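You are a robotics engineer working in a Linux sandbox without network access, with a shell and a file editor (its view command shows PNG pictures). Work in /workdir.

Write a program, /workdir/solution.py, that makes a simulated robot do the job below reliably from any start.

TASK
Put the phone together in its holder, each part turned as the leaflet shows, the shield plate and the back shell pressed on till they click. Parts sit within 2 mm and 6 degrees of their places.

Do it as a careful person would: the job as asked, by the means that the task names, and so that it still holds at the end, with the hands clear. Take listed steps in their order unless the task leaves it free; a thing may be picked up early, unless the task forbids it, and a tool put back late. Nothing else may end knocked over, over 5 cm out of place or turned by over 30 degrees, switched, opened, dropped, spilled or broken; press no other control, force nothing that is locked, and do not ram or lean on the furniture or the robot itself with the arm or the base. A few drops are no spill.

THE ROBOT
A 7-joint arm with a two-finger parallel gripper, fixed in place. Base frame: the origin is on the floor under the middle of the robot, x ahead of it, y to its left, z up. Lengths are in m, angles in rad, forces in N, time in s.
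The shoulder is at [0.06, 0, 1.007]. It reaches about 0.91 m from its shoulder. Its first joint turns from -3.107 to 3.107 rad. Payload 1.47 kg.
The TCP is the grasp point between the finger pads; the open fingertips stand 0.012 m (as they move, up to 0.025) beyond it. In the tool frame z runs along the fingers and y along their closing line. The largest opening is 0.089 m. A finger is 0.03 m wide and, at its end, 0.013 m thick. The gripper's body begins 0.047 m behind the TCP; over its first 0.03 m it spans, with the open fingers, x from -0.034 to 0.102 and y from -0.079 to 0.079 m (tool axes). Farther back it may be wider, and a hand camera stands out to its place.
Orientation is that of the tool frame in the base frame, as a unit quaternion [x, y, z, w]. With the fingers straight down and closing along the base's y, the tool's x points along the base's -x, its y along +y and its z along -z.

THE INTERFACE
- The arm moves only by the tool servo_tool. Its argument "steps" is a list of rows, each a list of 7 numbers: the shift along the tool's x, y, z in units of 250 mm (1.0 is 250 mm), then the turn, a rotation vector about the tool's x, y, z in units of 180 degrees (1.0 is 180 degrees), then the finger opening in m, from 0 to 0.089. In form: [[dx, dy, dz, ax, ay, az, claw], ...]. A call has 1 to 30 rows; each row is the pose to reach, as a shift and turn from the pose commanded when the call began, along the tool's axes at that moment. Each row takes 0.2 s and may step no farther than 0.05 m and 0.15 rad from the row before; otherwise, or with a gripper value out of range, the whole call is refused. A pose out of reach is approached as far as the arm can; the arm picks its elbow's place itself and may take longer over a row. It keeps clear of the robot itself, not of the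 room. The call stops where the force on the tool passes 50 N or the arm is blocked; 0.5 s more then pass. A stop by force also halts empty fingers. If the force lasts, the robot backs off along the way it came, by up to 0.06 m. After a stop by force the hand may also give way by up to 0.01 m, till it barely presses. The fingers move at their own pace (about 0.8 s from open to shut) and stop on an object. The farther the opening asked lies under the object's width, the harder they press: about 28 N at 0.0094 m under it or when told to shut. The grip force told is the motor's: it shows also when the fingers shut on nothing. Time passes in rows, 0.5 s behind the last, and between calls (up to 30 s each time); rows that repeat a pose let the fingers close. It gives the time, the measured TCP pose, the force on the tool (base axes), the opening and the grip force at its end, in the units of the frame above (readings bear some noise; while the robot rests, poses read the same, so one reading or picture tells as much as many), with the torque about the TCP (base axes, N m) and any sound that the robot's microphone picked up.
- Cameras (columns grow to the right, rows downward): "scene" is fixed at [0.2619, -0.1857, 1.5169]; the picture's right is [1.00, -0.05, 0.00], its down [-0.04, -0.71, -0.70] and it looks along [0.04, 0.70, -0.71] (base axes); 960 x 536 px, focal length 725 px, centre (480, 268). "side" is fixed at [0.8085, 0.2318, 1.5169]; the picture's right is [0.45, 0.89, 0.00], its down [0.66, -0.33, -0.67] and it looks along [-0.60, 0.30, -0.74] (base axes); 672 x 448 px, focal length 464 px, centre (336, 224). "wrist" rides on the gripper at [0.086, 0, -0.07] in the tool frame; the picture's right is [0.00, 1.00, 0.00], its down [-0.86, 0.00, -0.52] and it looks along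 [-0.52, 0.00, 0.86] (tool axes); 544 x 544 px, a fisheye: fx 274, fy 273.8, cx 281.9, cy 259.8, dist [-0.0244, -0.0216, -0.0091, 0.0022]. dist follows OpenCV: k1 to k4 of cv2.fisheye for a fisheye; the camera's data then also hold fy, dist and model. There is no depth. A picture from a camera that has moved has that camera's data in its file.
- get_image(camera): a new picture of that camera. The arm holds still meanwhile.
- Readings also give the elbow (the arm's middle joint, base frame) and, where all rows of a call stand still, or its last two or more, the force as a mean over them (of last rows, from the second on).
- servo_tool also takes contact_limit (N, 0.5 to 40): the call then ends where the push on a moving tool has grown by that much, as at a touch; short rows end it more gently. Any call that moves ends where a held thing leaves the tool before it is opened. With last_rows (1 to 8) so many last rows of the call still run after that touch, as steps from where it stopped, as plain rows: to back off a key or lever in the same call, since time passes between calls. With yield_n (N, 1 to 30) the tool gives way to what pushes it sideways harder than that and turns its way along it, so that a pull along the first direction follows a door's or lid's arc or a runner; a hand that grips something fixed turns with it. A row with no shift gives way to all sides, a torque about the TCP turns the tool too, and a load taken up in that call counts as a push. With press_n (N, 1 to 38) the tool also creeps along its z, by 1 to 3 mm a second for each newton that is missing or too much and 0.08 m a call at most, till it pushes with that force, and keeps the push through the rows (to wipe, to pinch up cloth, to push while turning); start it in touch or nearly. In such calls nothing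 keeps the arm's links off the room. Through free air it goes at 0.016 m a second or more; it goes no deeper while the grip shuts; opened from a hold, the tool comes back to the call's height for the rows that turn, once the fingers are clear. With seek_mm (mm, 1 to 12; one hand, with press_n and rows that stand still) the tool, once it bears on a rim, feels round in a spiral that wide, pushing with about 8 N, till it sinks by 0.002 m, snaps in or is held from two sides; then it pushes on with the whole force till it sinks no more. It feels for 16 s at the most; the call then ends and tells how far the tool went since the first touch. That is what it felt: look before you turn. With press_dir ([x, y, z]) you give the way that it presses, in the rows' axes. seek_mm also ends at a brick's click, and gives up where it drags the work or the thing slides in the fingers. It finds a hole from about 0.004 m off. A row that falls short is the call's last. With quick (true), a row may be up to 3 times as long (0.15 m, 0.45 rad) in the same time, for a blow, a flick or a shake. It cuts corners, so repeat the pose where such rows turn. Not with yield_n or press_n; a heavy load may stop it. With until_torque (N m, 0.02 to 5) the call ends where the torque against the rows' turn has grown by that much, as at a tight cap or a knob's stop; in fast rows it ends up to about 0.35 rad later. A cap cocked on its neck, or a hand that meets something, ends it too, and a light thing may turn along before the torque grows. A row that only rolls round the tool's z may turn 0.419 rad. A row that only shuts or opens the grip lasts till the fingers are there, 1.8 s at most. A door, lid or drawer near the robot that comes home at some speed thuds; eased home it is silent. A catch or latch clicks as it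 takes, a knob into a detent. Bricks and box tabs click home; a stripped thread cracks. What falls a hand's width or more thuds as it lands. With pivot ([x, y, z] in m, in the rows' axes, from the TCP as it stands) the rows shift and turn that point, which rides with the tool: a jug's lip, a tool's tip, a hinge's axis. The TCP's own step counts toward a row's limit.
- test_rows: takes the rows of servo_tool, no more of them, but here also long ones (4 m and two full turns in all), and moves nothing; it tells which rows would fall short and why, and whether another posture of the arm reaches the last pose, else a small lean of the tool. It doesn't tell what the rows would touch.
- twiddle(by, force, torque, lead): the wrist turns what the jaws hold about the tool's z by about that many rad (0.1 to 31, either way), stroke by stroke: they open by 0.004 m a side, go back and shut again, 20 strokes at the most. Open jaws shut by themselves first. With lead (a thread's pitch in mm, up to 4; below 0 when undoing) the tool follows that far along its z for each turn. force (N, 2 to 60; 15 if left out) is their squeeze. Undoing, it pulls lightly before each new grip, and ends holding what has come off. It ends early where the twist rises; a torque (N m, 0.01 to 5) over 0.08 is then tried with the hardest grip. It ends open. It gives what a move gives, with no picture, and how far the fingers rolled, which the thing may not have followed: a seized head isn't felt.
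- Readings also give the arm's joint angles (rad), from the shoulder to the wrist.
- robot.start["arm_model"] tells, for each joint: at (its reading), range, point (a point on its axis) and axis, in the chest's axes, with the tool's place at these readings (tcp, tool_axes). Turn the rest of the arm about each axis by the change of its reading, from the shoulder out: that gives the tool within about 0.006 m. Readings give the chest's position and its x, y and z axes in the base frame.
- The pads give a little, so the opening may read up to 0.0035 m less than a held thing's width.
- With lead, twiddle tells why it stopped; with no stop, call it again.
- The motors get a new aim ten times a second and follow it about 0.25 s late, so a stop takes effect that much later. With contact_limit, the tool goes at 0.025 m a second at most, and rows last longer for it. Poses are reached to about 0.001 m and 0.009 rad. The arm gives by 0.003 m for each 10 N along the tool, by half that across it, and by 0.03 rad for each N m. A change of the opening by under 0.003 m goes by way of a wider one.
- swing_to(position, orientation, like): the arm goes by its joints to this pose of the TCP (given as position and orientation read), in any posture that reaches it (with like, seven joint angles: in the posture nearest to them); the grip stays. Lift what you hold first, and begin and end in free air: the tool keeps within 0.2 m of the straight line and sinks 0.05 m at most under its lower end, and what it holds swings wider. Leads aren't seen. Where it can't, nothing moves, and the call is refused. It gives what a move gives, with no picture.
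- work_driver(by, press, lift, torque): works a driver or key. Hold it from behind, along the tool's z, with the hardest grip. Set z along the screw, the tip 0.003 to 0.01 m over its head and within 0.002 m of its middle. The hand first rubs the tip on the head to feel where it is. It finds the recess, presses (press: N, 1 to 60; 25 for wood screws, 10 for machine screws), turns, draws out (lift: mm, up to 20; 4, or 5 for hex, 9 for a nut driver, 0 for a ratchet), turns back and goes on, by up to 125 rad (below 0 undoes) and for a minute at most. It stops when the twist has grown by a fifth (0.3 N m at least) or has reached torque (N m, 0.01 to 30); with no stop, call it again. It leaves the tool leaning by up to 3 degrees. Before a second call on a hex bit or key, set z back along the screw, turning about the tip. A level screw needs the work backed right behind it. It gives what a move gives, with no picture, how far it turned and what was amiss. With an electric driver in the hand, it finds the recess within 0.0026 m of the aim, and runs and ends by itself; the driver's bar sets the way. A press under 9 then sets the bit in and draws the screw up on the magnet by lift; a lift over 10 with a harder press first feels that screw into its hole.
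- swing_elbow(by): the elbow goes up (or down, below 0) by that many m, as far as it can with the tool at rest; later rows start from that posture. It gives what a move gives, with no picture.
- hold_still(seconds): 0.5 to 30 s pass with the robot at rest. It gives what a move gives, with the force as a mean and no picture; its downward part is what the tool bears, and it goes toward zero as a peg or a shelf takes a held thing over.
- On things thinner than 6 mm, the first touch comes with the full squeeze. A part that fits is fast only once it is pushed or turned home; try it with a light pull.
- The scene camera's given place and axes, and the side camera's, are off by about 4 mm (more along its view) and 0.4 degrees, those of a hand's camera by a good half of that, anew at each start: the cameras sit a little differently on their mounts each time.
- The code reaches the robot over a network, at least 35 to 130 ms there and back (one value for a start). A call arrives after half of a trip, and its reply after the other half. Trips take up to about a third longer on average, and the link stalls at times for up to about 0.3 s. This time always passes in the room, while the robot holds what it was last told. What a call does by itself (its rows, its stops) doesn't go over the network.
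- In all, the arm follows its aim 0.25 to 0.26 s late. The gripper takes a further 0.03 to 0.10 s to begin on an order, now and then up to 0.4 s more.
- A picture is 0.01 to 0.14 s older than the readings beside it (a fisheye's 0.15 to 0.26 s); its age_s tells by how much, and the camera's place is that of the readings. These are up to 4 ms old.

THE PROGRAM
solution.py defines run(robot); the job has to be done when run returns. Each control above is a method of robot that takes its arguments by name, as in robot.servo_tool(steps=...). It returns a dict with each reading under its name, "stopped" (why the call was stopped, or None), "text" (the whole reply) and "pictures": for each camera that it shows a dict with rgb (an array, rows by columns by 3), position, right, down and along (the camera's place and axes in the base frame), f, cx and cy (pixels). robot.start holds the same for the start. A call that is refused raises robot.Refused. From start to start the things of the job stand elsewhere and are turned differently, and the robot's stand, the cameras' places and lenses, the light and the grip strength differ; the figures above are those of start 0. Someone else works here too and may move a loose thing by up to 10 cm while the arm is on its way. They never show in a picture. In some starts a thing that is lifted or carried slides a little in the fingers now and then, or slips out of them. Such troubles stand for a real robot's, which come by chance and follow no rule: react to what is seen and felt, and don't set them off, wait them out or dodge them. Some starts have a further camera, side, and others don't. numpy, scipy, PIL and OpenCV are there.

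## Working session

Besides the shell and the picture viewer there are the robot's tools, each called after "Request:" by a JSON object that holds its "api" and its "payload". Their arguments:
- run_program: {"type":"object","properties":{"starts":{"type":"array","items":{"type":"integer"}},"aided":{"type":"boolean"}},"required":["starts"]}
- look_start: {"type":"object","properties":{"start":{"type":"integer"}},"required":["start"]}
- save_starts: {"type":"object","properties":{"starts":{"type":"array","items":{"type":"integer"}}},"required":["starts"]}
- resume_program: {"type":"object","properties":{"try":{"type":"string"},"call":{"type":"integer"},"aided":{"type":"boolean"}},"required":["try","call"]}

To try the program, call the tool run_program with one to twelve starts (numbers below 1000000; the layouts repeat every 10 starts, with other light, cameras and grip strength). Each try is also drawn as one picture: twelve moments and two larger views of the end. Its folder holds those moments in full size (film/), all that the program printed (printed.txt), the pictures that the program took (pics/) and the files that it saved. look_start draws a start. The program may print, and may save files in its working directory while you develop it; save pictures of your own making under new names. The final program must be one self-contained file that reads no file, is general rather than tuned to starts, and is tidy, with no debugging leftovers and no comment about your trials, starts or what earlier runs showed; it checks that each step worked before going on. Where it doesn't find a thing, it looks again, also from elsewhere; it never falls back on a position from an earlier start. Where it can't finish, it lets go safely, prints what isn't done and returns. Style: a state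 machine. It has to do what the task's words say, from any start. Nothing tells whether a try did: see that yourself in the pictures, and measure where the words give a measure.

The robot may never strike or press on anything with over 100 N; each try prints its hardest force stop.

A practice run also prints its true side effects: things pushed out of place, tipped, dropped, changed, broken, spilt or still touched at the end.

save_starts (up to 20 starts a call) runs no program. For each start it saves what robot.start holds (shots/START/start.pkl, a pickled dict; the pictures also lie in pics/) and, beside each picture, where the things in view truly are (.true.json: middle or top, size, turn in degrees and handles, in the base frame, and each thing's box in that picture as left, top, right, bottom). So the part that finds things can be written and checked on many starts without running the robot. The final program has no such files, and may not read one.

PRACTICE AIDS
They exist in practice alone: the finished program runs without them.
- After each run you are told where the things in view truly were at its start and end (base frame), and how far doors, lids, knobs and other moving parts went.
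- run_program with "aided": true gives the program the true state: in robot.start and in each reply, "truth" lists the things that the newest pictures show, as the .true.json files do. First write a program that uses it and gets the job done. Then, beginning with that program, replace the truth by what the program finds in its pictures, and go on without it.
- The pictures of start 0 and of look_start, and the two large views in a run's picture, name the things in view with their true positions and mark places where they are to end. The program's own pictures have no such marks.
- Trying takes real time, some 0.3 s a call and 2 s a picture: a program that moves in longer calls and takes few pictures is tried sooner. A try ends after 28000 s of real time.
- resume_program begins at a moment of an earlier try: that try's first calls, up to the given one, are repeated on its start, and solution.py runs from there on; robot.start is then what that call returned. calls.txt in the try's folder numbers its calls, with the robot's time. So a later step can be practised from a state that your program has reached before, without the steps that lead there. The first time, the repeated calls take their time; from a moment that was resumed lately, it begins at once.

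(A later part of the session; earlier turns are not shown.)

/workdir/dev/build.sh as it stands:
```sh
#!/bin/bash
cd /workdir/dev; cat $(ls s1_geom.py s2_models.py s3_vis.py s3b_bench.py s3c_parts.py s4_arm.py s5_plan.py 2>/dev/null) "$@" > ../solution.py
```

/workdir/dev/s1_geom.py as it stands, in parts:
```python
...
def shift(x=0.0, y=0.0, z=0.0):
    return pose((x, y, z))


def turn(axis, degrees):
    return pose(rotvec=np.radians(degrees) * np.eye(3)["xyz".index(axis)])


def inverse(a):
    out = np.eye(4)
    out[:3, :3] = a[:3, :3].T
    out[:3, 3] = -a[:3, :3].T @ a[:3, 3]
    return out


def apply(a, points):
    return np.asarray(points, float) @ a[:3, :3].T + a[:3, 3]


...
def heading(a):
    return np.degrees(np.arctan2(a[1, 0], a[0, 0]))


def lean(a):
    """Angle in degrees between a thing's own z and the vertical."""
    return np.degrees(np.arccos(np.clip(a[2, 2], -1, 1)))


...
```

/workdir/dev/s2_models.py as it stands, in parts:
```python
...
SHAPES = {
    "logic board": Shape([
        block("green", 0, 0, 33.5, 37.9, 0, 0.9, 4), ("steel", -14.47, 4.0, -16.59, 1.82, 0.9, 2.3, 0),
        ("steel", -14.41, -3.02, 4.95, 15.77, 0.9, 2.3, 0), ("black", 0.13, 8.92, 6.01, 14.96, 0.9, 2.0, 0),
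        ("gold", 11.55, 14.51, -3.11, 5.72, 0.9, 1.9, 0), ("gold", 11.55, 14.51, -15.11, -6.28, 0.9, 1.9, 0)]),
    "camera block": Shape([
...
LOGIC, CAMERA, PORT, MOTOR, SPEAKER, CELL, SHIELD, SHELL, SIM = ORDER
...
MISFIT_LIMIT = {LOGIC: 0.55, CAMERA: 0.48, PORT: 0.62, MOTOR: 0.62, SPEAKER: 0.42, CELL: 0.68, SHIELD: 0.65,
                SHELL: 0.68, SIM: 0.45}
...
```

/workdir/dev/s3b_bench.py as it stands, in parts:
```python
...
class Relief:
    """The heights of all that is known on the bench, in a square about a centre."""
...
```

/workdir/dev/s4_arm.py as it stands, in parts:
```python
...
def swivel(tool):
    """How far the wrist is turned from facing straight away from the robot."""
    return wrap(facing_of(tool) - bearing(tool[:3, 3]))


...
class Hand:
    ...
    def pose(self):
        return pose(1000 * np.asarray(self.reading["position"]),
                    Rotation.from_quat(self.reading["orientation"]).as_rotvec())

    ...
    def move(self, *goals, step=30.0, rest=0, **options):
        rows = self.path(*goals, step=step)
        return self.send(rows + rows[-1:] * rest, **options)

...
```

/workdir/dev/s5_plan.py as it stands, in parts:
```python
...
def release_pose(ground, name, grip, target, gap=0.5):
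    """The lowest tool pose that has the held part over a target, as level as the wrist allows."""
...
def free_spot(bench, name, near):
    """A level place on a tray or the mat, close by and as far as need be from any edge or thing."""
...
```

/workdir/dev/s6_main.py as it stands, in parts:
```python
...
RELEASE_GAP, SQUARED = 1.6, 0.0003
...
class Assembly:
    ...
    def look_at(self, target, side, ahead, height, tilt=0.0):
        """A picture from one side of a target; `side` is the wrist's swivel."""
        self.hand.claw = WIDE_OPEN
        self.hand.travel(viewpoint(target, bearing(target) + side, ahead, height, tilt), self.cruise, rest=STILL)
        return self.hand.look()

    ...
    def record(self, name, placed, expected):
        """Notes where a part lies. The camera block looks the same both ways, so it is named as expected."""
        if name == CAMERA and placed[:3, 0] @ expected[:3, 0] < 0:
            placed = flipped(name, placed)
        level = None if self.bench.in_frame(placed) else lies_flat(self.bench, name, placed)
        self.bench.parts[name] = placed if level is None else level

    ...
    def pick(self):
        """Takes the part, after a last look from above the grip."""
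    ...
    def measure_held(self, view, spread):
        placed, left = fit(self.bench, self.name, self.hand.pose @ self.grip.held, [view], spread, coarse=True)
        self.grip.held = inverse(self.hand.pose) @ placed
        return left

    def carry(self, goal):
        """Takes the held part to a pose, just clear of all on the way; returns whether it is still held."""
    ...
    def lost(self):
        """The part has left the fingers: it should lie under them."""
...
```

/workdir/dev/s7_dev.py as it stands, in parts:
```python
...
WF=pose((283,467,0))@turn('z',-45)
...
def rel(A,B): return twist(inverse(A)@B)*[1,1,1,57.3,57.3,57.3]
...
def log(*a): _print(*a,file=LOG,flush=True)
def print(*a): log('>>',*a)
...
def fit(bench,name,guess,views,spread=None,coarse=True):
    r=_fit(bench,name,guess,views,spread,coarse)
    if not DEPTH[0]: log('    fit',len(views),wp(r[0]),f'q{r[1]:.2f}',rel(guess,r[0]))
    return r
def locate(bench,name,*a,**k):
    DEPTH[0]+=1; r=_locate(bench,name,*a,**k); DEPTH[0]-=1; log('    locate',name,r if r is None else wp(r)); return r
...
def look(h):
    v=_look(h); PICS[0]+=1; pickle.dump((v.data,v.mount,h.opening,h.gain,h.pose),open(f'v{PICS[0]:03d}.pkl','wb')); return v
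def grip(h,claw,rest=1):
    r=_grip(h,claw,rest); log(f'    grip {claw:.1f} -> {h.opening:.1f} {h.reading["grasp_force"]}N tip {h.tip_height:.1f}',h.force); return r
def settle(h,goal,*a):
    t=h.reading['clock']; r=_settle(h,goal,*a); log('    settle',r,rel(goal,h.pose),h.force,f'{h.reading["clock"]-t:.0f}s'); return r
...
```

```bash
cd /workdir; for s in 155 158 157; do echo "== $s"; sed -n '/======== JOB/,$p' runs/046_start$s/log.txt | awk '/^next_part coin/{f=1} /^next_part loud/{f=0} f' | grep -vE "settle" | cut -c1-150 | head -$([ $s = 157 ] && echo 130 || echo 70); done
```

```text
== 155
next_part coin motor call 451 pic 79 t812
inspect coin motor call 451 pic 79 t812
    fit 3 (-248.4,-85.2,47.4|-177/174) q0.57 [-0.8   0.1   0.36 -4.43  6.6   2.77]
pick coin motor call 462 pic 82 t833
    plan f75 t-30 r-0 a10 d2.3 o7 > (-232.8,-72.5,44.7|-120/0)
    fit 1 (-248.8,-85.0,47.3|-177/174) q0.55 [ 0.41  0.21  0.04  0.41 -0.05 -0.02]
    push True (-247.8,-80.5,74.2|75/150) 749.1 [-0.1 -2.8  6.2]
    grip 4.9 -> 0.0 0.1N tip 749.0 [ 1.1 -1.4  4.7]
back_off coin motor call 476 pic 83 t856
    grip 6.0 -> 4.9 0.7N tip 749.3 [ 1.4 -2.5  6.6]
inspect coin motor call 478 pic 83 t859
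    fit 3 (-250.1,-87.7,46.8|-161/170) q0.73 [  1.84  -2.45   0.24  -3.35  -1.4  -16.12]
    locate coin motor None
search coin motor call 489 pic 86 t878
    locate coin motor (-250.0,-87.4,47.1|129/177)
inspect coin motor call 500 pic 90 t906
    fit 3 (-250.7,-87.4,48.9|134/175) q0.45 [ 0.33 -0.67 -1.77 -6.2   6.02 -4.96]
pick coin motor call 510 pic 93 t937
    plan f-96 t-30 r-0 a12 d4.3 o7 > (-230.9,-73.3,44.7|60/0)
    fit 1 (-250.5,-87.8,48.3|134/175) q0.25 [-0.49 -0.11  0.54  0.12 -0.05 -0.02]
    grip 4.9 -> 10.3 16.6N tip 749.2 [ 0.2 -2.3  5.2]
set_down coin motor call 525 pic 94 t957
    grip 15.3 -> 14.9 0.0N tip 743.9 [-0.2  0.3 -0.7]
inspect coin motor call 535 pic 94 t979
    fit 2 (-231.1,-70.7,40.7|60/8) q1.56 [ 2.18  1.42 -3.92 -4.37  6.66 -0.27]
    locate coin motor None
search coin motor call 542 pic 96 t993
    locate coin motor (-214.7,-39.7,49.9|-131/92)
inspect coin motor call 553 pic 100 t1019
    fit 3 (-214.7,-39.8,49.8|-132/91) q0.28 [ 0.15  0.07  0.02  0.99  1.54 -6.74]
pick coin motor call 563 pic 103 t1047
    plan f138 t5 r-0 a10 d7.6 o7 > (-213.3,-41.2,44.7|-180/0)
    fit 1 (-214.6,-39.8,49.8|-132/91) q0.53 [-0.14 -0.02  0.08 -0.11 -0.02  0.08]
    grip 1.9 -> 10.2 19.6N tip 746.2 [0.  0.  2.5]
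set_down coin motor call 579 pic 104 t1072
    STOP stopped in row 5: the force on the tool changed by as much as was asked; the commanded pose now lies on the row's line, as far along as the t
    grip 15.2 -> 15.8 0.1N tip 750.3 [-0.8 -0.3  0.2]
inspect coin motor call 586 pic 104 t1083
    fit 2 (-214.8,-41.4,44.9|178/5) q0.42 [ 1.44  0.16  0.27  2.76  4.31 -2.05]
pick coin motor call 594 pic 106 t1098
    plan f90 t0 r-0 a0 d3.5 o7 > (-250.0,-100.5,53.7|-0/0)
    fit 1 (-215.2,-41.2,44.7|168/0) q0.33 [  0.31  -0.03   0.     0.     0.   -10.18]
    push True (-215.0,-41.2,70.2|90/180) 745.1 [1.6 0.2 4.6]
    grip 4.9 -> 10.3 16.3N tip 745.1 [ 0.1 -0.5  5.1]
set_down coin motor call 610 pic 107 t1118
    grip 15.3 -> 15.8 0.0N tip 754.4 [0.1 0.9 0.3]
inspect coin motor call 616 pic 107 t1127
    fit 2 (-250.6,-100.6,54.5|-5/4) q0.30 [-0.58 -0.17  0.79  3.09  2.09 -5.38]
pick coin motor call 623 pic 109 t1142
    plan f-180 t0 r-0 a0 d11.2 o7 > (52.0,19.2,72.0|0/0)
    fit 1 (-249.8,-100.6,53.7|-5/0) q0.26 [ 0.68  0.2  -0.01 -0.01  0.02  0.73]
    grip 1.9 -> 9.8 22.3N tip 745.9 [ 0.4 -0.2 -0.3]
    fit 1 (-249.6,-101.1,53.6|-0/1) q0.21 [ 0.9   0.15 -0.02 -0.06  0.58 -0.  ]
lay_in coin motor call 633 pic 111 t1159
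    fit 1 (52.4,18.1,89.7|0/0) q0.28 [-0.   -0.12  0.35  0.5   0.06 -0.  ]
    grip 14.9 -> 15.4 0.0N tip 778.1 [ 0.9  0.4 -0.1]
inspect coin motor call 654 pic 112 t1182
    fit 2 (51.6,20.2,75.6|-30/19) q0.27 [ -0.42   0.99   3.58  18.8    0.55 -31.15]
    SEAT coin motor False [0.71 0.   5.14] [ -0.42   0.99   3.58  18.8    0.55 -31.15]
nudge coin motor call 660 pic 114 t1194
    rub 2.5 True (51.5,19.6,103.1|90/180) 778.5 [-0.5 -0.7  1.7]
    rub 2.5 True (51.5,18.7,101.1|90/180) 776.5 [1.4 1.5 2.3]
inspect coin motor call 668 pic 114 t1212
    fit 2 (51.7,18.7,71.5|-7/2) q0.21 [-0.35 -0.56 -1.01 -2.15  0.82 -7.12]
    SEAT coin motor True [ 0.59  0.   -0.31] [-0.35 -0.56 -0.51 -2.15  0.82 -7.12]
part_done coin motor call 675 pic 116 t1225
>> The coin motor is in its place.
== 158
next_part coin motor call 351 pic 68 t653
inspect coin motor call 351 pic 68 t653
    fit 3 (-251.6,-84.6,47.4|80/173) q0.44 [  0.48   0.57   0.18 -10.89  14.44 -12.85]
pick coin motor call 362 pic 71 t674
    plan f-100 t-30 r-0 a15 d1.7 o7 > (-231.8,-73.3,45.0|60/0)
    fit 1 (-251.6,-84.3,47.9|80/173) q0.24 [ 0.31 -0.02 -0.47  0.13 -0.03 -0.04]
    push True (-251.8,-84.5,74.2|-100/150) 749.1 [-0.3 -1.1  4.3]
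    grip 4.8 -> 10.4 13.3N tip 749.2 [ 0.4 -0.6  5.1]
set_down coin motor call 373 pic 72 t690
    grip 15.4 -> 15.3 0.0N tip 742.8 [-0.1 -1.   1.1]
inspect coin motor call 383 pic 72 t711
    fit 2 (-230.8,-69.0,49.3|94/45) q0.28 [  4.23   1.25   4.26  -8.05 -44.97  24.24]
pick coin motor call 390 pic 74 t725
    plan f-117 t-15 r-0 a8 d7.5 o3 > (-249.7,-100.1,54.0|0/0)
    fit 1 (-231.0,-69.6,48.5|94/46) q1.69 [-0.97  0.32 -0.02 -0.1  -0.29 -0.01]
inspect coin motor call 393 pic 75 t732
    fit 3 (-230.5,-68.6,50.8|151/90) q0.72 [  1.23  -0.6    0.73 -18.55 -40.32   1.42]
pick coin motor call 404 pic 78 t752
    plan f-118 t-5 r-0 a-10 d8.4 o7 > (-229.1,-70.0,45.0|-120/0)
    fit 1 (-230.6,-68.8,50.6|151/90) q1.49 [-0.17  0.09  0.22 -0.09 -0.1  -0.02]
inspect coin motor call 409 pic 79 t772
    fit 3 (-230.5,-70.5,54.1|140/80) q1.67 [ 2.66 -2.15  1.65  2.84 10.26 25.79]
    locate coin motor None
search coin motor call 418 pic 82 t788
    locate coin motor (-233.7,-74.2,49.5|150/91)
inspect coin motor call 429 pic 86 t816
    fit 3 (-233.8,-74.1,50.2|150/90) q0.33 [ 0.13  0.64  0.   -0.69 -0.01  4.94]
pick coin motor call 437 pic 89 t839
    plan f60 t-5 r-0 a-10 d7.7 o3 > (-232.4,-72.7,45.0|-120/0)
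    fit 1 (-233.8,-74.2,50.2|150/91) q0.20 [-0.03  0.03 -0.08  0.3   0.05  0.05]
    grip 1.9 -> 10.5 18.7N tip 746.4 [-0.7 -0.5 -0.2]
set_down coin motor call 445 pic 90 t858
    grip 15.5 -> 15.7 0.0N tip 743.1 [-0.2 -0.4  0. ]
inspect coin motor call 451 pic 90 t869
    fit 2 (-231.9,-73.4,44.8|-80/6) q0.30 [ 0.31  0.75 -0.18 -0.46 -6.14 39.91]
pick coin motor call 459 pic 92 t884
    plan f180 t0 r-0 a0 d3.5 o7 > (-249.7,-100.1,54.0|0/0)
    fit 1 (-231.8,-73.2,45.0|-90/0) q0.22 [ 0.02  0.08 -0.   -0.01 -0.   -9.48]
    push True (-231.4,-73.7,70.1|179/180) 745.0 [ 0.9 -1.   5.1]
    grip 4.9 -> 10.4 13.3N tip 745.0 [0.4 0.1 3.6]
set_down coin motor call 472 pic 93 t901
    grip 15.4 -> 14.8 0.0N tip 754.6 [-0.4  0.4 -0.6]
inspect coin motor call 482 pic 93 t913
    fit 2 (-250.1,-100.8,54.4|44/3) q0.20 [-0.36 -0.71  0.37  0.99  2.96 44.19]
pick coin motor call 489 pic 95 t926
    plan f90 t0 r-0 a0 d11.2 o7 > (52.2,19.0,72.3|-0/0)
    fit 1 (-250.0,-100.8,54.0|43/0) q0.40 [ 0.01 -0.    0.   -0.    0.   -0.83]
    grip 1.9 -> 10.5 17.1N tip 746.0 [ 0.9 -0.3 -0.6]
    fit 1 (-249.2,-100.8,54.0|0/0) q0.28 [ 0.3  -0.03 -0.    0.14  0.01 -0.  ]
lay_in coin motor call 498 pic 97 t938
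    fit 1 (53.2,16.9,89.7|0/0) q0.21 [-0.02 -0.01  0.94  0.22 -0.1   0.  ]
    grip 15.5 -> 15.3 0.2N tip 778.4 [0.5 0.2 0.3]
inspect coin motor call 521 pic 98 t962
    fit 2 (51.4,19.0,72.3|-0/1) q0.19 [-0.81  0.02 -0.06 -0.86 -0.88 -0.15]
    SEAT coin motor True [0.84 0.   0.05] [-0.81  0.02 -0.06 -0.86 -0.88 -0.15]
part_done coin motor call 527 pic 100 t973
>> The coin motor is in its place.
== 157
next_part coin motor call 439 pic 73 t749
inspect coin motor call 439 pic 73 t749
    fit 3 (-234.3,-108.8,46.9|22/172) q0.52 [  0.7    0.09   1.06  -0.04   7.03 -12.8 ]
pick coin motor call 450 pic 76 t770
    plan f3 t-30 r-0 a12 d2.7 o7 > (-218.7,-93.2,44.7|-140/0)
    fit 1 (-234.3,-108.9,46.9|22/173) q0.49 [-0.07  0.08 -0.01  0.16 -0.14  0.02]
    push True (-231.3,-109.2,74.4|3/150) 749.3 [ 0.9 -2.4  5.2]
    grip 4.9 -> 8.9 17.0N tip 749.4 [ 0.7 -2.4  5.3]
set_down coin motor call 462 pic 77 t793
    STOP stopped in row 2: the held thing left the tool; the commanded pose is now the measured one (-232.9,-110.2,83.9|2/150) [-1.1  0.3  0. ] [ 0.66
lost coin motor call 463 pic 77 t794
>> The coin motor slipped out of the fingers.
inspect coin motor call 464 pic 77 t796
    fit 2 (-235.4,-110.2,45.6|4/7) q0.98 [ 0.18  0.16  0.97 -6.5  -1.54  1.41]
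    locate coin motor (-239.8,-99.9,48.7|86/164)
pick coin motor call 471 pic 79 t808
    plan None
shove coin motor call 471 pic 79 t808
    rub 2.5 True (-230.0,-99.7,72.5|90/180) 747.9 [ 0.7 -0.8  2.1]
    rub 2.5 True (-214.4,-96.0,72.6|90/180) 748.0 [-0.5  0.2  2. ]
inspect coin motor call 479 pic 79 t834
    fit 3 (-224.8,-97.2,49.2|103/170) q0.59 [ -1.45  -0.17  -0.65   9.96   8.05 -15.85]
pick coin motor call 491 pic 82 t858
    plan f58 t-30 r-0 a8 d3.4 o7 > (-217.7,-95.8,44.7|-140/0)
    fit 1 (-225.0,-97.4,49.4|103/170) q0.44 [-0.1  -0.19 -0.26 -0.18  0.37 -0.02]
    push True (-221.5,-92.2,74.3|58/150) 749.2 [0.8 0.2 4.3]
    grip 4.9 -> 0.1 18.1N tip 749.1 [0.5 0.1 3.4]
back_off coin motor call 504 pic 83 t877
    grip 6.1 -> 3.7 1.1N tip 749.0 [ 0.5 -0.3  5.3]
inspect coin motor call 506 pic 83 t880
    fit 3 (-224.4,-100.6,46.9|95/173) q0.42 [ -3.61  -0.62   1.79   9.72 -12.77   7.59]
pick coin motor call 517 pic 86 t900
    plan f-113 t-30 r-0 a14 d2.8 o3 > (-217.3,-96.4,44.7|-140/0)
    fit 1 (-224.2,-100.6,47.0|95/174) q0.50 [-0.02  0.19 -0.11  0.    0.17 -0.04]
    push True (-224.4,-100.3,74.2|-113/150) 749.2 [ 1.4 -2.   6.3]
    grip 4.9 -> 10.4 18.3N tip 749.2 [1.  1.1 6.2]
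set_down coin motor call 533 pic 87 t921
    STOP stopped in row 5: the force on the tool changed by as much as was asked; the commanded pose now lies on the row's line, as far along as the t
    STOP stopped in row 2: the force on the tool changed by as much as was asked; the commanded pose now lies on the row's line, as far along as the t
    grip 15.4 -> 15.2 0.1N tip 746.4 [ 0.1 -0.7  2.5]
inspect coin motor call 541 pic 87 t941
    fit 2 (-217.7,-96.6,44.4|-138/1) q1.71 [ 0.47 -0.03 -0.32  0.55  0.66  1.65]
    locate coin motor (-236.7,-123.4,44.9|116/11)
pick coin motor call 548 pic 89 t955
    plan f90 t0 r-0 a0 d3.5 o7 > (-249.7,-100.4,53.7|0/0)
    fit 1 (-237.0,-122.6,44.7|113/0) q0.47 [ 0.55  0.02  0.    0.    0.   -2.11]
    push True (-236.5,-123.3,70.3|90/180) 745.2 [-0.2 -2.3  4. ]
    grip 4.9 -> 10.3 18.8N tip 745.1 [-0.8 -1.2  5. ]
set_down coin motor call 564 pic 90 t978
    grip 15.3 -> 15.4 0.0N tip 754.4 [ 0.5 -0.5  0.2]
inspect coin motor call 570 pic 90 t986
    fit 2 (-250.1,-99.5,54.0|45/2) q0.21 [-0.39  0.85  0.34  0.23  1.68 44.9 ]
pick coin motor call 577 pic 92 t998
    plan f90 t0 r-0 a0 d11.2 o7 > (52.2,19.1,72.0|-0/0)
    fit 1 (-249.8,-99.4,53.7|42/0) q0.35 [ 0.24 -0.05  0.   -0.    0.   -2.87]
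    grip 1.9 -> 10.3 20.1N tip 745.7 [-0.5 -0.1 -0.1]
    fit 1 (-250.4,-99.8,53.7|-0/0) q0.21 [ 0.19 -0.28 -0.    0.07  0.02  0.  ]
lay_in coin motor call 586 pic 94 t1014
    fit 1 (51.7,18.2,88.0|-0/0) q0.27 [ 0.03  0.   -0.33 -0.13  0.01  0.  ]
    grip 15.3 -> 15.3 0.1N tip 777.4 [ 0.2 -0.3 -0.3]
inspect coin motor call 593 pic 95 t1025
    fit 2 (53.0,19.4,70.8|8/45) q0.60 [  0.8    0.31  -1.15  35.64 -27.92  17.  ]
    locate coin motor (51.8,15.2,76.7|-9/97)
    SEAT coin motor False [2.13 0.   9.34] [ -0.34  -3.84   4.67 -96.24   8.44  -6.46]
pick coin motor call 599 pic 97 t1035
    plan f81 t0 r-0 a-10 d4.8 o7 > (53.3,70.4,42.2|-0/0)
    fit 1 (51.9,15.3,76.6|-9/96) q0.66 [-0.    0.04  0.05  0.05 -0.13  0.06]
    grip 4.9 -> 9.8 19.0N tip 776.7 [-0.2 -0.4  2.9]
set_down coin motor call 608 pic 98 t1059
    STOP stopped in row 2: the held thing left the tool; the commanded pose is now the measured one (54.8,26.0,109.4|81/180) [-0.5  0.   1.1] [ 0.24  
lost coin motor call 609 pic 98 t1060
>> The coin motor slipped out of the fingers.
inspect coin motor call 610 pic 98 t1062
    fit 2 (53.8,22.0,76.6|113/81) q0.33 [  6.11   0.32   1.2   -3.45 -80.98   5.25]
    SEAT coin motor False [1.85 0.   9.29] [  1.65   2.94   4.62  53.84 -69.59  70.7 ]
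pick coin motor call 615 pic 100 t1071
    plan f-99 t0 r-0 a-12 d5.2 o7 > (53.8,70.1,42.2|-0/0)
    fit 1 (53.8,22.0,76.6|114/81) q0.89 [ 0.02  0.01  0.02 -0.15 -0.3  -0.03]
    grip 4.9 -> 9.6 19.5N tip 777.0 [-0.6  0.1  3.5]
set_down coin motor call 631 pic 101 t1104
    STOP stopped in row 2: the held thing left the tool; the commanded pose is now the measured one (52.5,8.2,110.5|-99/180) [-0.2 -0.3 -0.1] [-0.1   
lost coin motor call 632 pic 101 t1105
>> The coin motor slipped out of the fingers.
inspect coin motor call 633 pic 101 t1106
    fit 2 (52.3,19.0,76.5|90/53) q0.72 [-1.83  1.61  1.07 20.75 48.67 -0.33]
    locate coin motor (51.7,15.2,76.7|-7/91)
    SEAT coin motor False [2.17 0.   9.49] [ -0.53  -3.88   4.68 -88.87  18.93   8.42]
pick coin motor call 638 pic 103 t1116
    plan f83 t-10 r-0 a-10 d2.8 o7 > (53.1,70.3,42.2|-0/0)
    fit 1 (51.6,15.4,76.5|-7/91) q0.34 [-0.05  0.2   0.17 -0.29 -0.12  0.07]
    push True (53.5,31.7,101.5|84/170) 776.4 [-0.4 -0.5  2.8]
    grip 4.9 -> 0.0 7.6N tip 778.9 [0.3 0.5 7.5]
back_off coin motor call 645 pic 104 t1133
    grip 6.0 -> 2.3 6.3N tip 778.5 [0.3 0.4 6.4]
    STOP stopped in row 3: the held thing left the tool; the commanded pose is now the measured one (54.2,30.8,104.6|84/169) [-0.2  0.5  0.3] [ 0.3   
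inspect coin motor call 647 pic 104 t1136
    fit 3 (52.0,15.1,76.6|-14/91) q0.63 [ 0.38 -0.07 -0.08  1.64  7.14 -4.48]
    SEAT coin motor False [2.32 0.   9.43] [ -0.16  -4.     4.64 -88.56  21.07  -0.9 ]
pick coin motor call 654 pic 107 t1150
    plan f76 t10 r-0 a-10 d4.1 o7 > (53.4,70.2,42.2|-0/0)
    fit 1 (51.9,15.2,76.5|-14/91) q0.67 [-0.11  0.1   0.13 -0.05  0.24 -0.15]
    grip 4.9 -> 0.0 12.4N tip 782.8 [-0.8 -0.7  6.6]
back_off coin motor call 660 pic 108 t1164
    grip 6.0 -> 0.0 11.1N tip 782.7 [-1.2 -1.5  7.2]
    STOP stopped in row 3: the held thing left the tool; the commanded pose is now the measured one (53.8,20.4,111.6|76/170) [-0.4  0.5 -0.4] [ 0.29  
inspect coin motor call 662 pic 108 t1167
    fit 3 (53.3,15.6,75.1|-4/90) q0.49 [  1.43   1.21   0.92   0.24 -10.05 -21.4 ]
    locate coin motor (51.0,16.1,76.6|165/93)
    SEAT coin motor False [1.52 0.   9.43] [ -1.18  -2.96   4.62 -63.82 -90.54 -95.19]
pick coin motor call 669 pic 111 t1181
    plan f80 t20 r-0 a-10 d3.1 o7 > (52.4,71.2,42.2|-0/0)
    fit 1 (51.3,16.2,76.5|164/93) q0.71 [-0.19  0.2   0.17 -0.42 -0.37 -0.17]
    push True (51.5,18.2,105.1|80/160) 780.0 [-0.5 -0.3  2.4]
    grip 4.9 -> 10.2 18.1N tip 779.8 [ 1.2 -0.2  2.6]
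set_down coin motor call 676 pic 112 t1200
    STOP stopped in row 3: the force on the tool changed by as much as was asked; the commanded pose now lies on the row's line, as far along as the t
    grip 15.2 -> 14.8 0.0N tip 755.1 [0.  0.2 5.1]
inspect coin motor call 683 pic 112 t1215
    fit 2 (52.4,71.3,42.1|0/0) q2.72 [ 0.02  0.02 -0.05  0.05 -0.04  0.06]
    locate coin motor (74.9,72.9,44.8|-97/176)
pick coin motor call 690 pic 114 t1230
    plan None
shove coin motor call 690 pic 114 t1230
    rub 2.5 True (74.5,72.3,69.8|-180/179) 745.2 [ 0.  -0.5  3.5]
    rub 2.5 True (58.8,67.5,70.0|-180/179) 745.4 [-0.2 -0.4  3.4]
inspect coin motor call 699 pic 114 t1259
    fit 3 (59.8,68.7,44.3|-63/173) q0.27 [  0.    -0.32   0.54  -3.88   5.8  -34.24]
pick coin motor call 710 pic 117 t1276
    plan None
shove coin motor call 710 pic 117 t1276
```

```bash
cd /workdir/dev; export OMP_NUM_THREADS=1; cat > t_seat.py <<'E'
import glob,re,numpy as np,collections,sys
np.set_printoptions(precision=2,suppress=True,linewidth=170)
D=collections.defaultdict(list)
for f in sorted(sum([glob.glob(f'/workdir/runs/{r}_*/log.txt') for r in sys.argv[1:]],[])):
    last=None
    for l in open(f):
        if not l.startswith(' '):
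            w=l.split()[0]
            if w in('lay_in','nudge'): last=w
        m=re.match(r'\s+SEAT (\w+ \w*) ?(True|False) \[(.*?)\] \[(.*?)\]',l) or re.match(r'\s+SEAT (\w+) (True|False) \[(.*?)\] \[(.*?)\]',l)
        if m and last:
            D[m[1].strip()].append((last,m[2]=='True',np.array(m[4].split(),float),f.split('/')[3])); last=None
for n,v in D.items():
    first=[x for x in v if x[0]=='lay_in']; ok=np.array([x[2] for x in v if x[1]])
    print(n,'first ok',sum(x[1] for x in first),'/',len(first),'mean',ok.mean(0),'sd',ok.std(0),'min',ok.min(0)[:2],'max',ok.max(0)[:2])
    if n.split()[0] not in('shield','back'):
        for x in v:
            if not x[1]: print('     ',x[0],x[2],x[3])
E
python t_seat.py 037 042 043 045 046
```

```text
Traceback (most recent call last):
  File "/workdir/dev/t_seat.py", line 8, in <module>
    w=l.split()[0]
      ~~~~~~~~~^^^
IndexError: list index out of range
```

```bash
cd /workdir/dev; sed -i "s/w=l.split()\[0\]/w=(l.split() or [''])[0]/" t_seat.py; python t_seat.py 037 042 043 045 046
```

```text
logic board first ok 34 / 38 mean [-0.12  0.12  0.27  0.63 -0.7   0.11] sd [0.26 0.29 0.18 0.43 0.33 0.38] min [-0.56 -0.61] max [0.75 0.58]
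      lay_in [ 0.12  2.3   1.39  3.4   0.28 -2.  ] 042_start127
      lay_in [ 1.57 -0.27  1.34  0.24 -5.68 -1.34] 045_start142
      lay_in [ 2.6  -3.1   3.26 -1.84  0.26 -6.59] 045_start149
      nudge [ 0.96  0.07  2.12 -2.92 -4.85 -3.74] 045_start149
      lay_in [3.76 3.96 2.88 0.2  0.13 2.12] 046_start158
camera block first ok 31 / 39 mean [-0.02 -0.16  0.54 -1.84 -0.36  0.25] sd [0.34 0.28 0.23 1.92 0.33 0.49] min [-0.59 -0.98] max [0.71 0.43]
      lay_in [ -2.15  -1.51   4.41 -13.61   9.71   7.28] 037_start110
      lay_in [-0.01  2.89  3.64 31.01  0.04 -0.02] 037_start111
      lay_in [ -0.07  -2.73   3.   -25.79   0.96  -3.44] 042_start120
      lay_in [ -0.11  -2.96   3.31 -26.15   0.17  -0.6 ] 042_start126
      lay_in [-9.62  0.29  3.9  -0.96 15.18 -0.3 ] 043_start137
      lay_in [  0.03  -4.09   3.2  -27.93  -0.04   1.2 ] 045_start142
      lay_in [-0.07  4.18  4.25 32.93 -0.05  0.13] 045_start146
      nudge [-0.52  3.08  3.55 30.25 -0.8   0.37] 045_start146
      lay_in [ -0.5   -2.11   2.75 -25.23  -0.38   0.03] 046_start150
port board first ok 34 / 37 mean [ 0.27 -0.05  0.44  0.98  1.4  -0.21] sd [0.18 0.21 0.21 0.67 1.36 0.43] min [-0.25 -0.52] max [0.58 0.34]
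      lay_in [ 0.34 -0.24  0.85  1.65  3.94  0.15] 037_start113
      nudge [ 0.48 -0.25  0.6   1.4   3.31  0.13] 037_start113
      nudge [ 0.37 -0.26  0.66  1.48  3.78 -0.04] 037_start113
      nudge [ 0.35 -0.28  0.76  1.47  3.17 -0.24] 037_start113
      nudge [ 0.28 -0.39  0.7   1.9   3.61 -0.18] 037_start113
      nudge [ 0.32 -0.39  0.85  1.56  3.4   0.05] 037_start113
      nudge [ 0.29 -0.16  0.65  1.68  3.22 -0.44] 037_start113
      lay_in [ 0.32  1.62  2.79  8.34  0.52 -0.77] 037_start118
      lay_in [-2.46 -0.21  2.8  -0.31 13.45 -4.5 ] 042_start121
coin motor first ok 26 / 38 mean [  0.    -0.17  -0.05  -1.46  -2.29 -15.27] sd [ 0.39  0.32  0.28  2.17  2.04 40.53] min [-0.81 -0.76] max [0.99 0.52]
      lay_in [  0.34  -1.96   2.89 -23.23 -11.18   5.07] 037_start110
      lay_in [  1.49  -0.29   2.64  -2.97 -28.9   18.32] 037_start114
      lay_in [ -0.02  -1.59   1.24 -17.63  -2.2   -4.23] 037_start6
      lay_in [-2.58 -0.41  1.69  6.66 24.01 38.1 ] 042_start121
      lay_in [  2.68   4.18   4.02   8.72  -1.3  -32.66] 042_start123
      lay_in [-3.57 -0.75  1.62  8.72 23.32 39.26] 042_start127
      lay_in [-19.2  -10.87  -0.81  -5.12   0.03  -2.83] 043_start131
      lay_in [-2.93  0.12  3.2   6.55 27.15 23.54] 043_start131
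      lay_in [-17.18  -9.08  -1.27  -2.17  -2.68  13.04] 043_start137
      lay_in [  0.48   1.75   2.88  22.52 -20.65  64.  ] 046_start153
      lay_in [ -0.42   0.99   3.58  18.8    0.55 -31.15] 046_start155
      lay_in [ -0.34  -3.84   4.67 -96.24   8.44  -6.46] 046_start157
loudspeaker first ok 35 / 37 mean [ 0.12 -0.11  0.26 -0.09  0.83  0.17] sd [0.25 0.33 0.41 0.31 0.65 0.52] min [-0.36 -0.95] max [0.56 0.44]
      lay_in [0.34 1.81 1.2  3.53 1.97 0.15] 037_start2
      lay_in [-111.7   -13.16    4.35   -0.11   -0.33    2.84] 043_start137
pouch cell first ok 29 / 31 mean [-0.09 -0.01  0.43  0.12 -0.13 -0.01] sd [0.38 0.31 0.18 0.16 0.24 0.22] min [-0.7  -0.47] max [0.64 0.52]
      lay_in [-0.04  0.02  2.5   4.19 -0.53 -0.44] 043_start137
      nudge [-0.25 -0.52  2.47  2.07 -2.45 -0.13] 043_start137
      nudge [ 1.19  0.58  2.74  0.96 -3.59 -0.32] 043_start137
      nudge [ 0.01 -0.39  2.51  0.86 -3.44 -0.07] 043_start137
      lay_in [-0.25 -1.98  6.04 -5.58 -2.1   0.25] 043_start137
      nudge [-0.06 -0.16  2.55  1.22 -3.07 -0.14] 043_start137
      nudge [ 0.65  0.55  2.33  1.2  -3.17 -0.08] 043_start137
      nudge [-0.65 -0.35  2.78  0.01 -3.93 -0.06] 043_start137
      nudge [-0.74 -0.38  2.59 -0.17 -3.72  0.09] 043_start137
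      nudge [ 0.66  0.61  2.68  1.15 -3.2  -0.21] 043_start137
      nudge [-0.14 -0.33  2.28  0.2  -3.38 -0.08] 043_start137
      nudge [-0.21 -0.46  2.61  0.25 -3.77 -0.02] 043_start137
      nudge [ 1.05  0.87  2.63  0.7  -3.45 -0.2 ] 043_start137
      nudge [-0.09 -0.32  2.3   0.24 -3.53  0.18] 043_start137
      nudge [-0.6  -0.74  2.24 -0.07 -3.23  0.08] 043_start137
      nudge [ 1.09  0.82  2.66  0.2  -4.21 -0.13] 043_start137
      nudge [-0.42 -0.4   2.36  0.37 -3.27 -0.14] 043_start137
      nudge [-0.04 -0.51  2.61  0.48 -3.5  -0.1 ] 043_start137
shield plate first ok 8 / 29 mean [-0.37 -0.08  0.69 -0.12 -0.24 -0.24] sd [0.15 0.21 0.55 0.72 0.22 0.2 ] min [-0.67 -0.51] max [-0.05  0.52]
back shell first ok 32 / 37 mean [-0.08  0.02  1.   -0.31  0.42  0.05] sd [0.23 0.22 0.71 0.45 0.3  0.1 ] min [-0.56 -0.53] max [0.68 0.57]
```

```bash
cd /workdir/dev; export OMP_NUM_THREADS=1; cat > x7.py <<'E'
import random
def hook(A):
    R=random.Random(); rec=[]
    def measure(n,T):
        B=A.bench; c=apply(T,SHAPES[n].middle); f=R.uniform(-20,20)
        vs=[A.look_at(c,s+f,55,110) for s in(-135,-45,45,135)]
        P,q=fit(B,n,T,vs)
        if q>MISFIT_LIMIT[n]: P=locate(B,n,vs,c,45)
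        if P is not None: A.record(n,P,T); A.expected=B.parts[n]
        return P,PICS[0]-3
    def trial():
        B,h=A.bench,A.hand
        for k in range(14):
            n=(MOTOR,CAMERA)[k//8]; A.left=[n]; A.failed=[]; A.visits.clear()
            if k in(0,8): A.expected=B.parts.get(n,B.stands[n])
            st=A.inspect; cnt=0
            while True:
                cnt+=1
                if cnt>25: break
                if st.__name__=='pick' and lean(B.parts[n])<1 and abs(B.parts[n][2,3]-B.stands[n][2,3])<1: break
                st=st()
            if cnt>25: continue
            P0,p0=measure(n,B.parts[n]); L0=B.parts[n]
            st=A.pick()
            if st.__name__!='lay_in': continue
            g=A.grip; T1=h.pose; H1=g.held.copy(); p1=PICS[0]
            spot=free_spot(B,n,apply(WF,[-130,0,745]))@turn('z',R.choice([0,90]) if n==MOTOR else 0)
            ground=Relief(B,spot[:3,3],150,n); goal=release_pose(ground,n,g,spot,3.0)
            if abs(swivel(goal))>150: goal=release_pose(ground,n,g,spot@turn('z',180),3.0)
            if not A.carry(shift(z=3)@goal): A.lost(); continue
            A.measure_held(h.look(),[0.15,0.15,4,0.03,0.03,SQUARED]); H2=g.held.copy(); p2=PICS[0]
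            h.move(goal,step=1); h.settle(goal,0.25,0.8); T2=h.pose; mode=k%2; o=[h.opening]
            if mode: h.grip(h.opening-2.0,2); o+=[h.opening,h.reading['grasp_force']]; h.grip(h.claw+3.2,2)
            else: h.grip(max(h.opening,g.width)+5,2)
            o+=[h.opening]; T3=h.pose; h.grip(g.width+6,1); h.move(h.aim@shift(z=-14),step=5); A.grip=None
            E=T2@H2; E=pose([*E[:2,3],spot[2,3]])@turn('z',heading(E))
            P1,p3=measure(n,E)
            if P1 is None: A.expected=E; continue
            loc=lambda T,P: apply(inverse(T),P[:3,3])[:2]
            rec.append(dict(n=n,mode=mode,P0=P0,L0=L0,T1=T1,H1=H1,H2=H2,T2=T2,T3=T3,P1=P1,L1=B.parts[n],pics=(p0,p1,p2,p3),o=o))
            pickle.dump(rec,open('rec.pkl','wb'))
            log('RES',n,mode,'pre',loc(T1,L0),'held',H1[:2,3],H2[:3,3],'land',loc(T2,B.parts[n]),'jump',rel(T2,T3)[:3],o)
        A.left=[]; return A.finish
    trial.__name__='next_part'; A.next_part=trial
E
./build.sh s6_main.py s7_dev.py x7.py; python -c "
import json,glob
f=glob.glob('/workdir/shots/*/pics/*wrist.true.json')[0]; print(open(f).read()[:500])"
```

```text
{"time_s": 0.0, "things": [{"name": "logic board", "centre": [0.142, 0.649, 0.752], "size": [0.034, 0.038, 0.003], "yaw": -64.0, "tilt": 21, "foot_top_z": [0.745, 0.759], "box": [427, 325, 445, 339]}, {"name": "camera block", "centre": [0.185, 0.601, 0.748], "size": [0.026, 0.012, 0.006], "yaw": -49.0, "tilt": 0, "foot_top_z": [0.745, 0.751]}, {"name": "port board", "centre": [0.082, 0.62, 0.755], "size": [0.02, 0.038, 0.002], "yaw": -45.0, "tilt": 0, "foot_top_z": [0.754, 0.756], "box": [427, 3
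```

Request:
{"api": "run_program", "payload": {"starts": [156,151,153]}}

```text
start 156: the program ran to its end; ended at 2349 s after 1491 calls; force stops 0; side effects: none; picture: runs/047_start156/film.png
truly, at the start (base frame, m): logic board middle [0.134, 0.672, 0.755], turned -45.0 degrees; camera block middle [0.125, 0.603, 0.748], turned -36.0 degrees; port board middle [0.082, 0.62, 0.755], turned -45.0 degrees; coin motor middle [0.035, 0.573, 0.756], turned -45.0 degrees; small loudspeaker middle [0.179, 0.622, 0.751], turned -41.0 degrees; pouch cell middle [0.34, 0.242, 0.756], turned -42.0 degrees; sim carrier middle [0.08, 0.564, 0.746], turned -52.0 degrees; shield plate middle [0.416, 0.297, 0.755], turned -43.0 degrees; back shell middle [0.471, 0.366, 0.756], turned -45.0 degrees; empty phone frame middle [0.283, 0.467, 0.772], turned -45.0 degrees
truly, at the end (base frame, m): logic board middle [0.134, 0.672, 0.755], turned -45.0 degrees; camera block middle [0.164, 0.48, 0.745], turned -47.0 degrees; port board middle [0.082, 0.62, 0.755], turned -45.0 degrees; coin motor middle [0.256, 0.582, 0.744], turned 34.0 degrees; small loudspeaker middle [0.179, 0.622, 0.751], turned -41.0 degrees; pouch cell middle [0.34, 0.242, 0.756], turned -42.0 degrees; sim carrier middle [0.08, 0.564, 0.746], turned -52.0 degrees; shield plate middle [0.416, 0.297, 0.755], turned -43.0 degrees; back shell middle [0.471, 0.366, 0.756], turned -45.0 degrees; empty phone frame middle [0.282, 0.467, 0.772], turned -45.0 degrees; leaflet middle [0.449, 0.667, 0.873], turned -46.0 degrees
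<find_bench><calibrate><survey>ipips<lost>i<search>ipsipipsipipsipipsipipsipipsipipsipipsipipsipipsipipsipipsipips<lost>ipsip<finish> OK [] cpu 106

start 151: the program ran to its end; ended at 2315 s after 1428 calls; force stops 0; side effects: none; picture: runs/047_start151/film.png
truly, at the start (base frame, m): logic board middle [0.132, 0.666, 0.755], turned -43.0 degrees; camera block middle [0.123, 0.597, 0.748], turned -43.0 degrees; port board middle [0.082, 0.62, 0.755], turned -45.0 degrees; coin motor middle [0.083, 0.562, 0.747], turned -69.0 degrees; small loudspeaker middle [0.143, 0.56, 0.755], turned -45.0 degrees; pouch cell middle [0.337, 0.235, 0.756], turned -44.0 degrees; sim carrier middle [0.106, 0.509, 0.751], turned -37.0 degrees; shield plate middle [0.411, 0.298, 0.755], turned -56.0 degrees; back shell middle [0.471, 0.366, 0.756], turned -45.0 degrees; empty phone frame middle [0.283, 0.467, 0.772], turned -45.0 degrees; leaflet middle [0.457, 0.656, 0.873], turned -47.0 degrees
truly, at the end (base frame, m): logic board middle [0.132, 0.666, 0.755], turned -43.0 degrees; camera block middle [0.269, 0.588, 0.745], turned -45.0 degrees; port board middle [0.082, 0.62, 0.755], turned -45.0 degrees; coin motor middle [0.159, 0.609, 0.747], turned 11.0 degrees; small loudspeaker middle [0.143, 0.56, 0.755], turned -45.0 degrees; pouch cell middle [0.337, 0.235, 0.756], turned -44.0 degrees; sim carrier middle [0.106, 0.509, 0.751], turned -37.0 degrees; shield plate middle [0.411, 0.298, 0.755], turned -56.0 degrees; back shell middle [0.471, 0.366, 0.756], turned -45.0 degrees; leaflet middle [0.457, 0.656, 0.873], turned -47.0 degrees; empty phone frame middle [0.283, 0.467, 0.772], turned -45.0 degrees; black box file middle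 [0.226, 0.99, 0.92], turned -45.0 degrees
<find_bench><calibrate><survey>ipsipipsipipsipipsipipsipipsipipsipipsipipsipipsipipsipipsipipsipipsip<finish> OK [] cpu 99

start 153: the simulator could not run this start; take another
```

```bash
cd /workdir; grep -h RES runs/047_*/log.txt | cut -c1-190
```

```text
RES coin motor 0 pre [-0.14  0.25] held [-0.15 -0.04] [-0.19 -0.11 16.6 ] land [ 0.56 -0.12] jump [ 0.07 -0.21  0.1 ] [10.4, 15.299999999999999]
RES coin motor 1 pre [ 0.08 -0.22] held [-0.16  0.2 ] [-0.18  0.05 17.04] land [ 0.18 -0.14] jump [-0.14  0.    0.2 ] [10.5, 10.5, 3.2, 11.2]
RES coin motor 0 pre [-0.11 -0.39] held [-0.81 -0.08] [-0.8  -0.1  17.57] land [0.33 0.22] jump [-0.07  0.21  0.  ] [10.4, 15.2]
RES coin motor 1 pre [-0.04 -0.68] held [-0.55  0.03] [-0.55 -0.06 17.34] land [-0.28  0.1 ] jump [ 0.  -0.   0.1] [10.6, 10.6, 3.8, 11.700000000000001]
RES coin motor 0 pre [ 0.06 -0.45] held [-0.08  0.25] [-0.08  0.17 17.25] land [-0.19 -0.72] jump [-0.21 -0.07  0.2 ] [10.0, 15.299999999999999]
RES coin motor 1 pre [0.87 0.5 ] held [ 0.66 -0.04] [ 0.63  0.07 16.62] land [1.21 0.16] jump [-0.21  0.07  0.1 ] [10.0, 10.0, 5.5, 11.2]
RES coin motor 0 pre [0.67 0.23] held [ 0.37 -0.1 ] [ 0.36 -0.09 16.57] land [ 0.88 -0.16] jump [ 0.21 -0.07  0.2 ] [9.9, 15.5]
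RES coin motor 1 pre [ 0.2  -0.18] held [-0.68  0.26] [-0.69  0.19 16.68] land [0.15 0.13] jump [-0.07  0.07 -0.1 ] [9.799999999999999, 9.799999999999999, 5.6, 11.2]
RES camera block 0 pre [-5.94  0.06] held [-6.78 -0.16] [-6.79 -0.03 19.28] land [-6.2   0.03] jump [-0.28 -0.14  0.3 ] [11.700000000000001, 16.9]
RES camera block 1 pre [-6.82  0.31] held [-7.26 -0.2 ] [-7.27 -0.03 19.21] land [-6.88  0.55] jump [ 0.    0.42 -0.7 ] [11.700000000000001, 11.700000000000001, 3.4, 12.9]
RES camera block 0 pre [-5.48  0.02] held [-6.06 -0.1 ] [-6.07 -0.11 19.58] land [-5.09 -0.12] jump [-0.   0.  -0.1] [11.299999999999999, 16.7]
RES camera block 1 pre [-6.47 -0.05] held [-6.8  -0.22] [-6.8  -0.06 20.33] land [-5.82 -0.14] jump [-0.07 -0.07  0.1 ] [11.700000000000001, 11.700000000000001, 3.4, 12.8]
RES camera block 0 pre [-5.82  0.15] held [-6.38 -0.02] [-6.39 -0.12 19.55] land [-6.17  0.65] jump [0. 0. 0.] [11.799999999999999, 16.7]
RES camera block 1 pre [-5.81 -0.43] held [-6.44  0.07] [-6.45  0.   19.66] land [-5.88  0.39] jump [ 0.    0.28 -0.3 ] [11.799999999999999, 11.799999999999999, 3.4, 13.100000000000001]
RES coin motor 0 pre [-0.5   0.42] held [-0.37 -0.01] [-0.37 -0.01 17.7 ] land [-0.72 -1.76] jump [ 0.64 -1.62  0.1 ] [10.1, 14.6]
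RES coin motor 0 pre [-0.06  0.25] held [-0.41 -0.19] [-0.4  -0.1  17.65] land [-2.34 -1.66] jump [ 0.49  0.5  -0.8 ] [10.3, 14.8]
RES coin motor 1 pre [-0.03  0.51] held [-1.07 -0.15] [-1.07 -0.09 17.32] land [-0.4  -0.23] jump [ 0.35 -0.35 -0.  ] [10.3, 10.3, 5.8, 11.2]
RES coin motor 0 pre [-0.33 -1.23] held [-0.21  0.03] [-0.21  0.02 17.46] land [ 0.22 -0.14] jump [-0.14  0.14 -0.6 ] [9.9, 15.100000000000001]
RES coin motor 1 pre [-0.72 -1.09] held [-0.34 -0.28] [-0.34 -0.27 16.82] land [ 0.33 -1.74] jump [ 0.07 -0.07 -0.1 ] [10.4, 10.4, 4.4, 11.4]
RES coin motor 0 pre [-0.16  0.06] held [-0.67  0.12] [-0.67  0.05 17.32] land [-0.43  0.01] jump [-0.   0.  -0.1] [9.6, 15.299999999999999]
RES coin motor 1 pre [-0.41 -1.48] held [-0.35 -0.25] [-0.37 -0.16 16.99] land [-0.04 -0.08] jump [ 0.07  0.07 -0.2 ] [10.1, 10.1, 18.2, 11.2]
RES coin motor 0 pre [-0.79 -0.02] held [-1.01 -0.03] [-1.01 -0.07 17.11] land [-0.66  0.24] jump [-0.07  0.21  0.1 ] [10.200000000000001, 15.4]
RES coin motor 1 pre [ 0.51 -0.75] held [0.01 0.32] [ 0.02  0.27 18.1 ] land [-0.49 -1.06] jump [-0.14 -0.    0.1 ] [9.9, 9.9, 6.7, 11.5]
RES coin motor 0 pre [ 0.08 -0.03] held [-0.2 -0. ] [-0.2  -0.01 17.57] land [ 0.51 -0.82] jump [ 0.14 -0.28 -0.4 ] [9.9, 15.100000000000001]
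RES coin motor 1 pre [-0.15 -1.08] held [-0.76  0.09] [-0.75  0.1  17.97] land [-0.92  0.17] jump [-0.72  0.14 -0.69] [10.1, 10.1, 6.9, 11.4]
RES coin motor 0 pre [0.02 0.18] held [-0.57  0.1 ] [-0.57  0.2  18.32] land [ 0.42 -1.8 ] jump [ 0.07 -0.07 -0.  ] [10.0, 15.4]
RES coin motor 1 pre [0.12 0.28] held [-0.02 -0.13] [-0.02 -0.15 16.82] land [-0.38  0.42] jump [0. 0. 0.] [9.9, 9.9, 6.9, 10.9]
RES coin motor 0 pre [-0.62 -0.34] held [-1.31  0.01] [-1.32 -0.01 17.49] land [-1.26 -1.  ] jump [ 0.   -0.28  0.2 ] [9.799999999999999, 15.2]
RES coin motor 1 pre [-0.19 -0.45] held [-0.78  0.16] [-0.79  0.12 17.38] land [-0.4   0.75] jump [ 0.07 -0.21 -0.3 ] [10.1, 10.1, 6.9, 11.1]
RES camera block 0 pre [-0.55 -0.81] held [-1.1  -0.06] [-1.08  0.01 17.02] land [-0.21 -0.15] jump [ 0.07 -0.07 -0.1 ] [25.9, 30.900000000000002]
RES camera block 1 pre [-0.51 -0.08] held [-1.46 -0.16] [-1.45 -0.07 17.11] land [-0.68 -0.31] jump [-0.21  0.07  0.2 ] [25.9, 25.9, 6.7, 27.2]
RES camera block 0 pre [ 0.17 -0.06] held [-0.34 -0.15] [-0.37 -0.15 16.24] land [-0.57 -0.43] jump [-0.07  0.07  0.  ] [26.1, 30.700000000000003]
RES camera block 1 pre [-0.08  0.43] held [-0.83 -0.11] [-0.82 -0.1  16.9 ] land [-0.31 -0.29] jump [-0.28 -0.14  0.1 ] [26.0, 26.0, 6.1, 27.099999999999998]
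RES camera block 0 pre [-0.56 -0.48] held [-0.83 -0.47] [-0.85 -0.34 19.  ] land [ 0.38 -0.14] jump [ 0.07  0.21 -0.2 ] [26.1, 30.700000000000003]
RES camera block 1 pre [-1.13 -0.09] held [-1.17  0.22] [-1.16  0.07 17.65] land [-0.41 -0.05] jump [0.07 0.07 0.  ] [25.9, 25.9, 6.3, 27.099999999999998]
```

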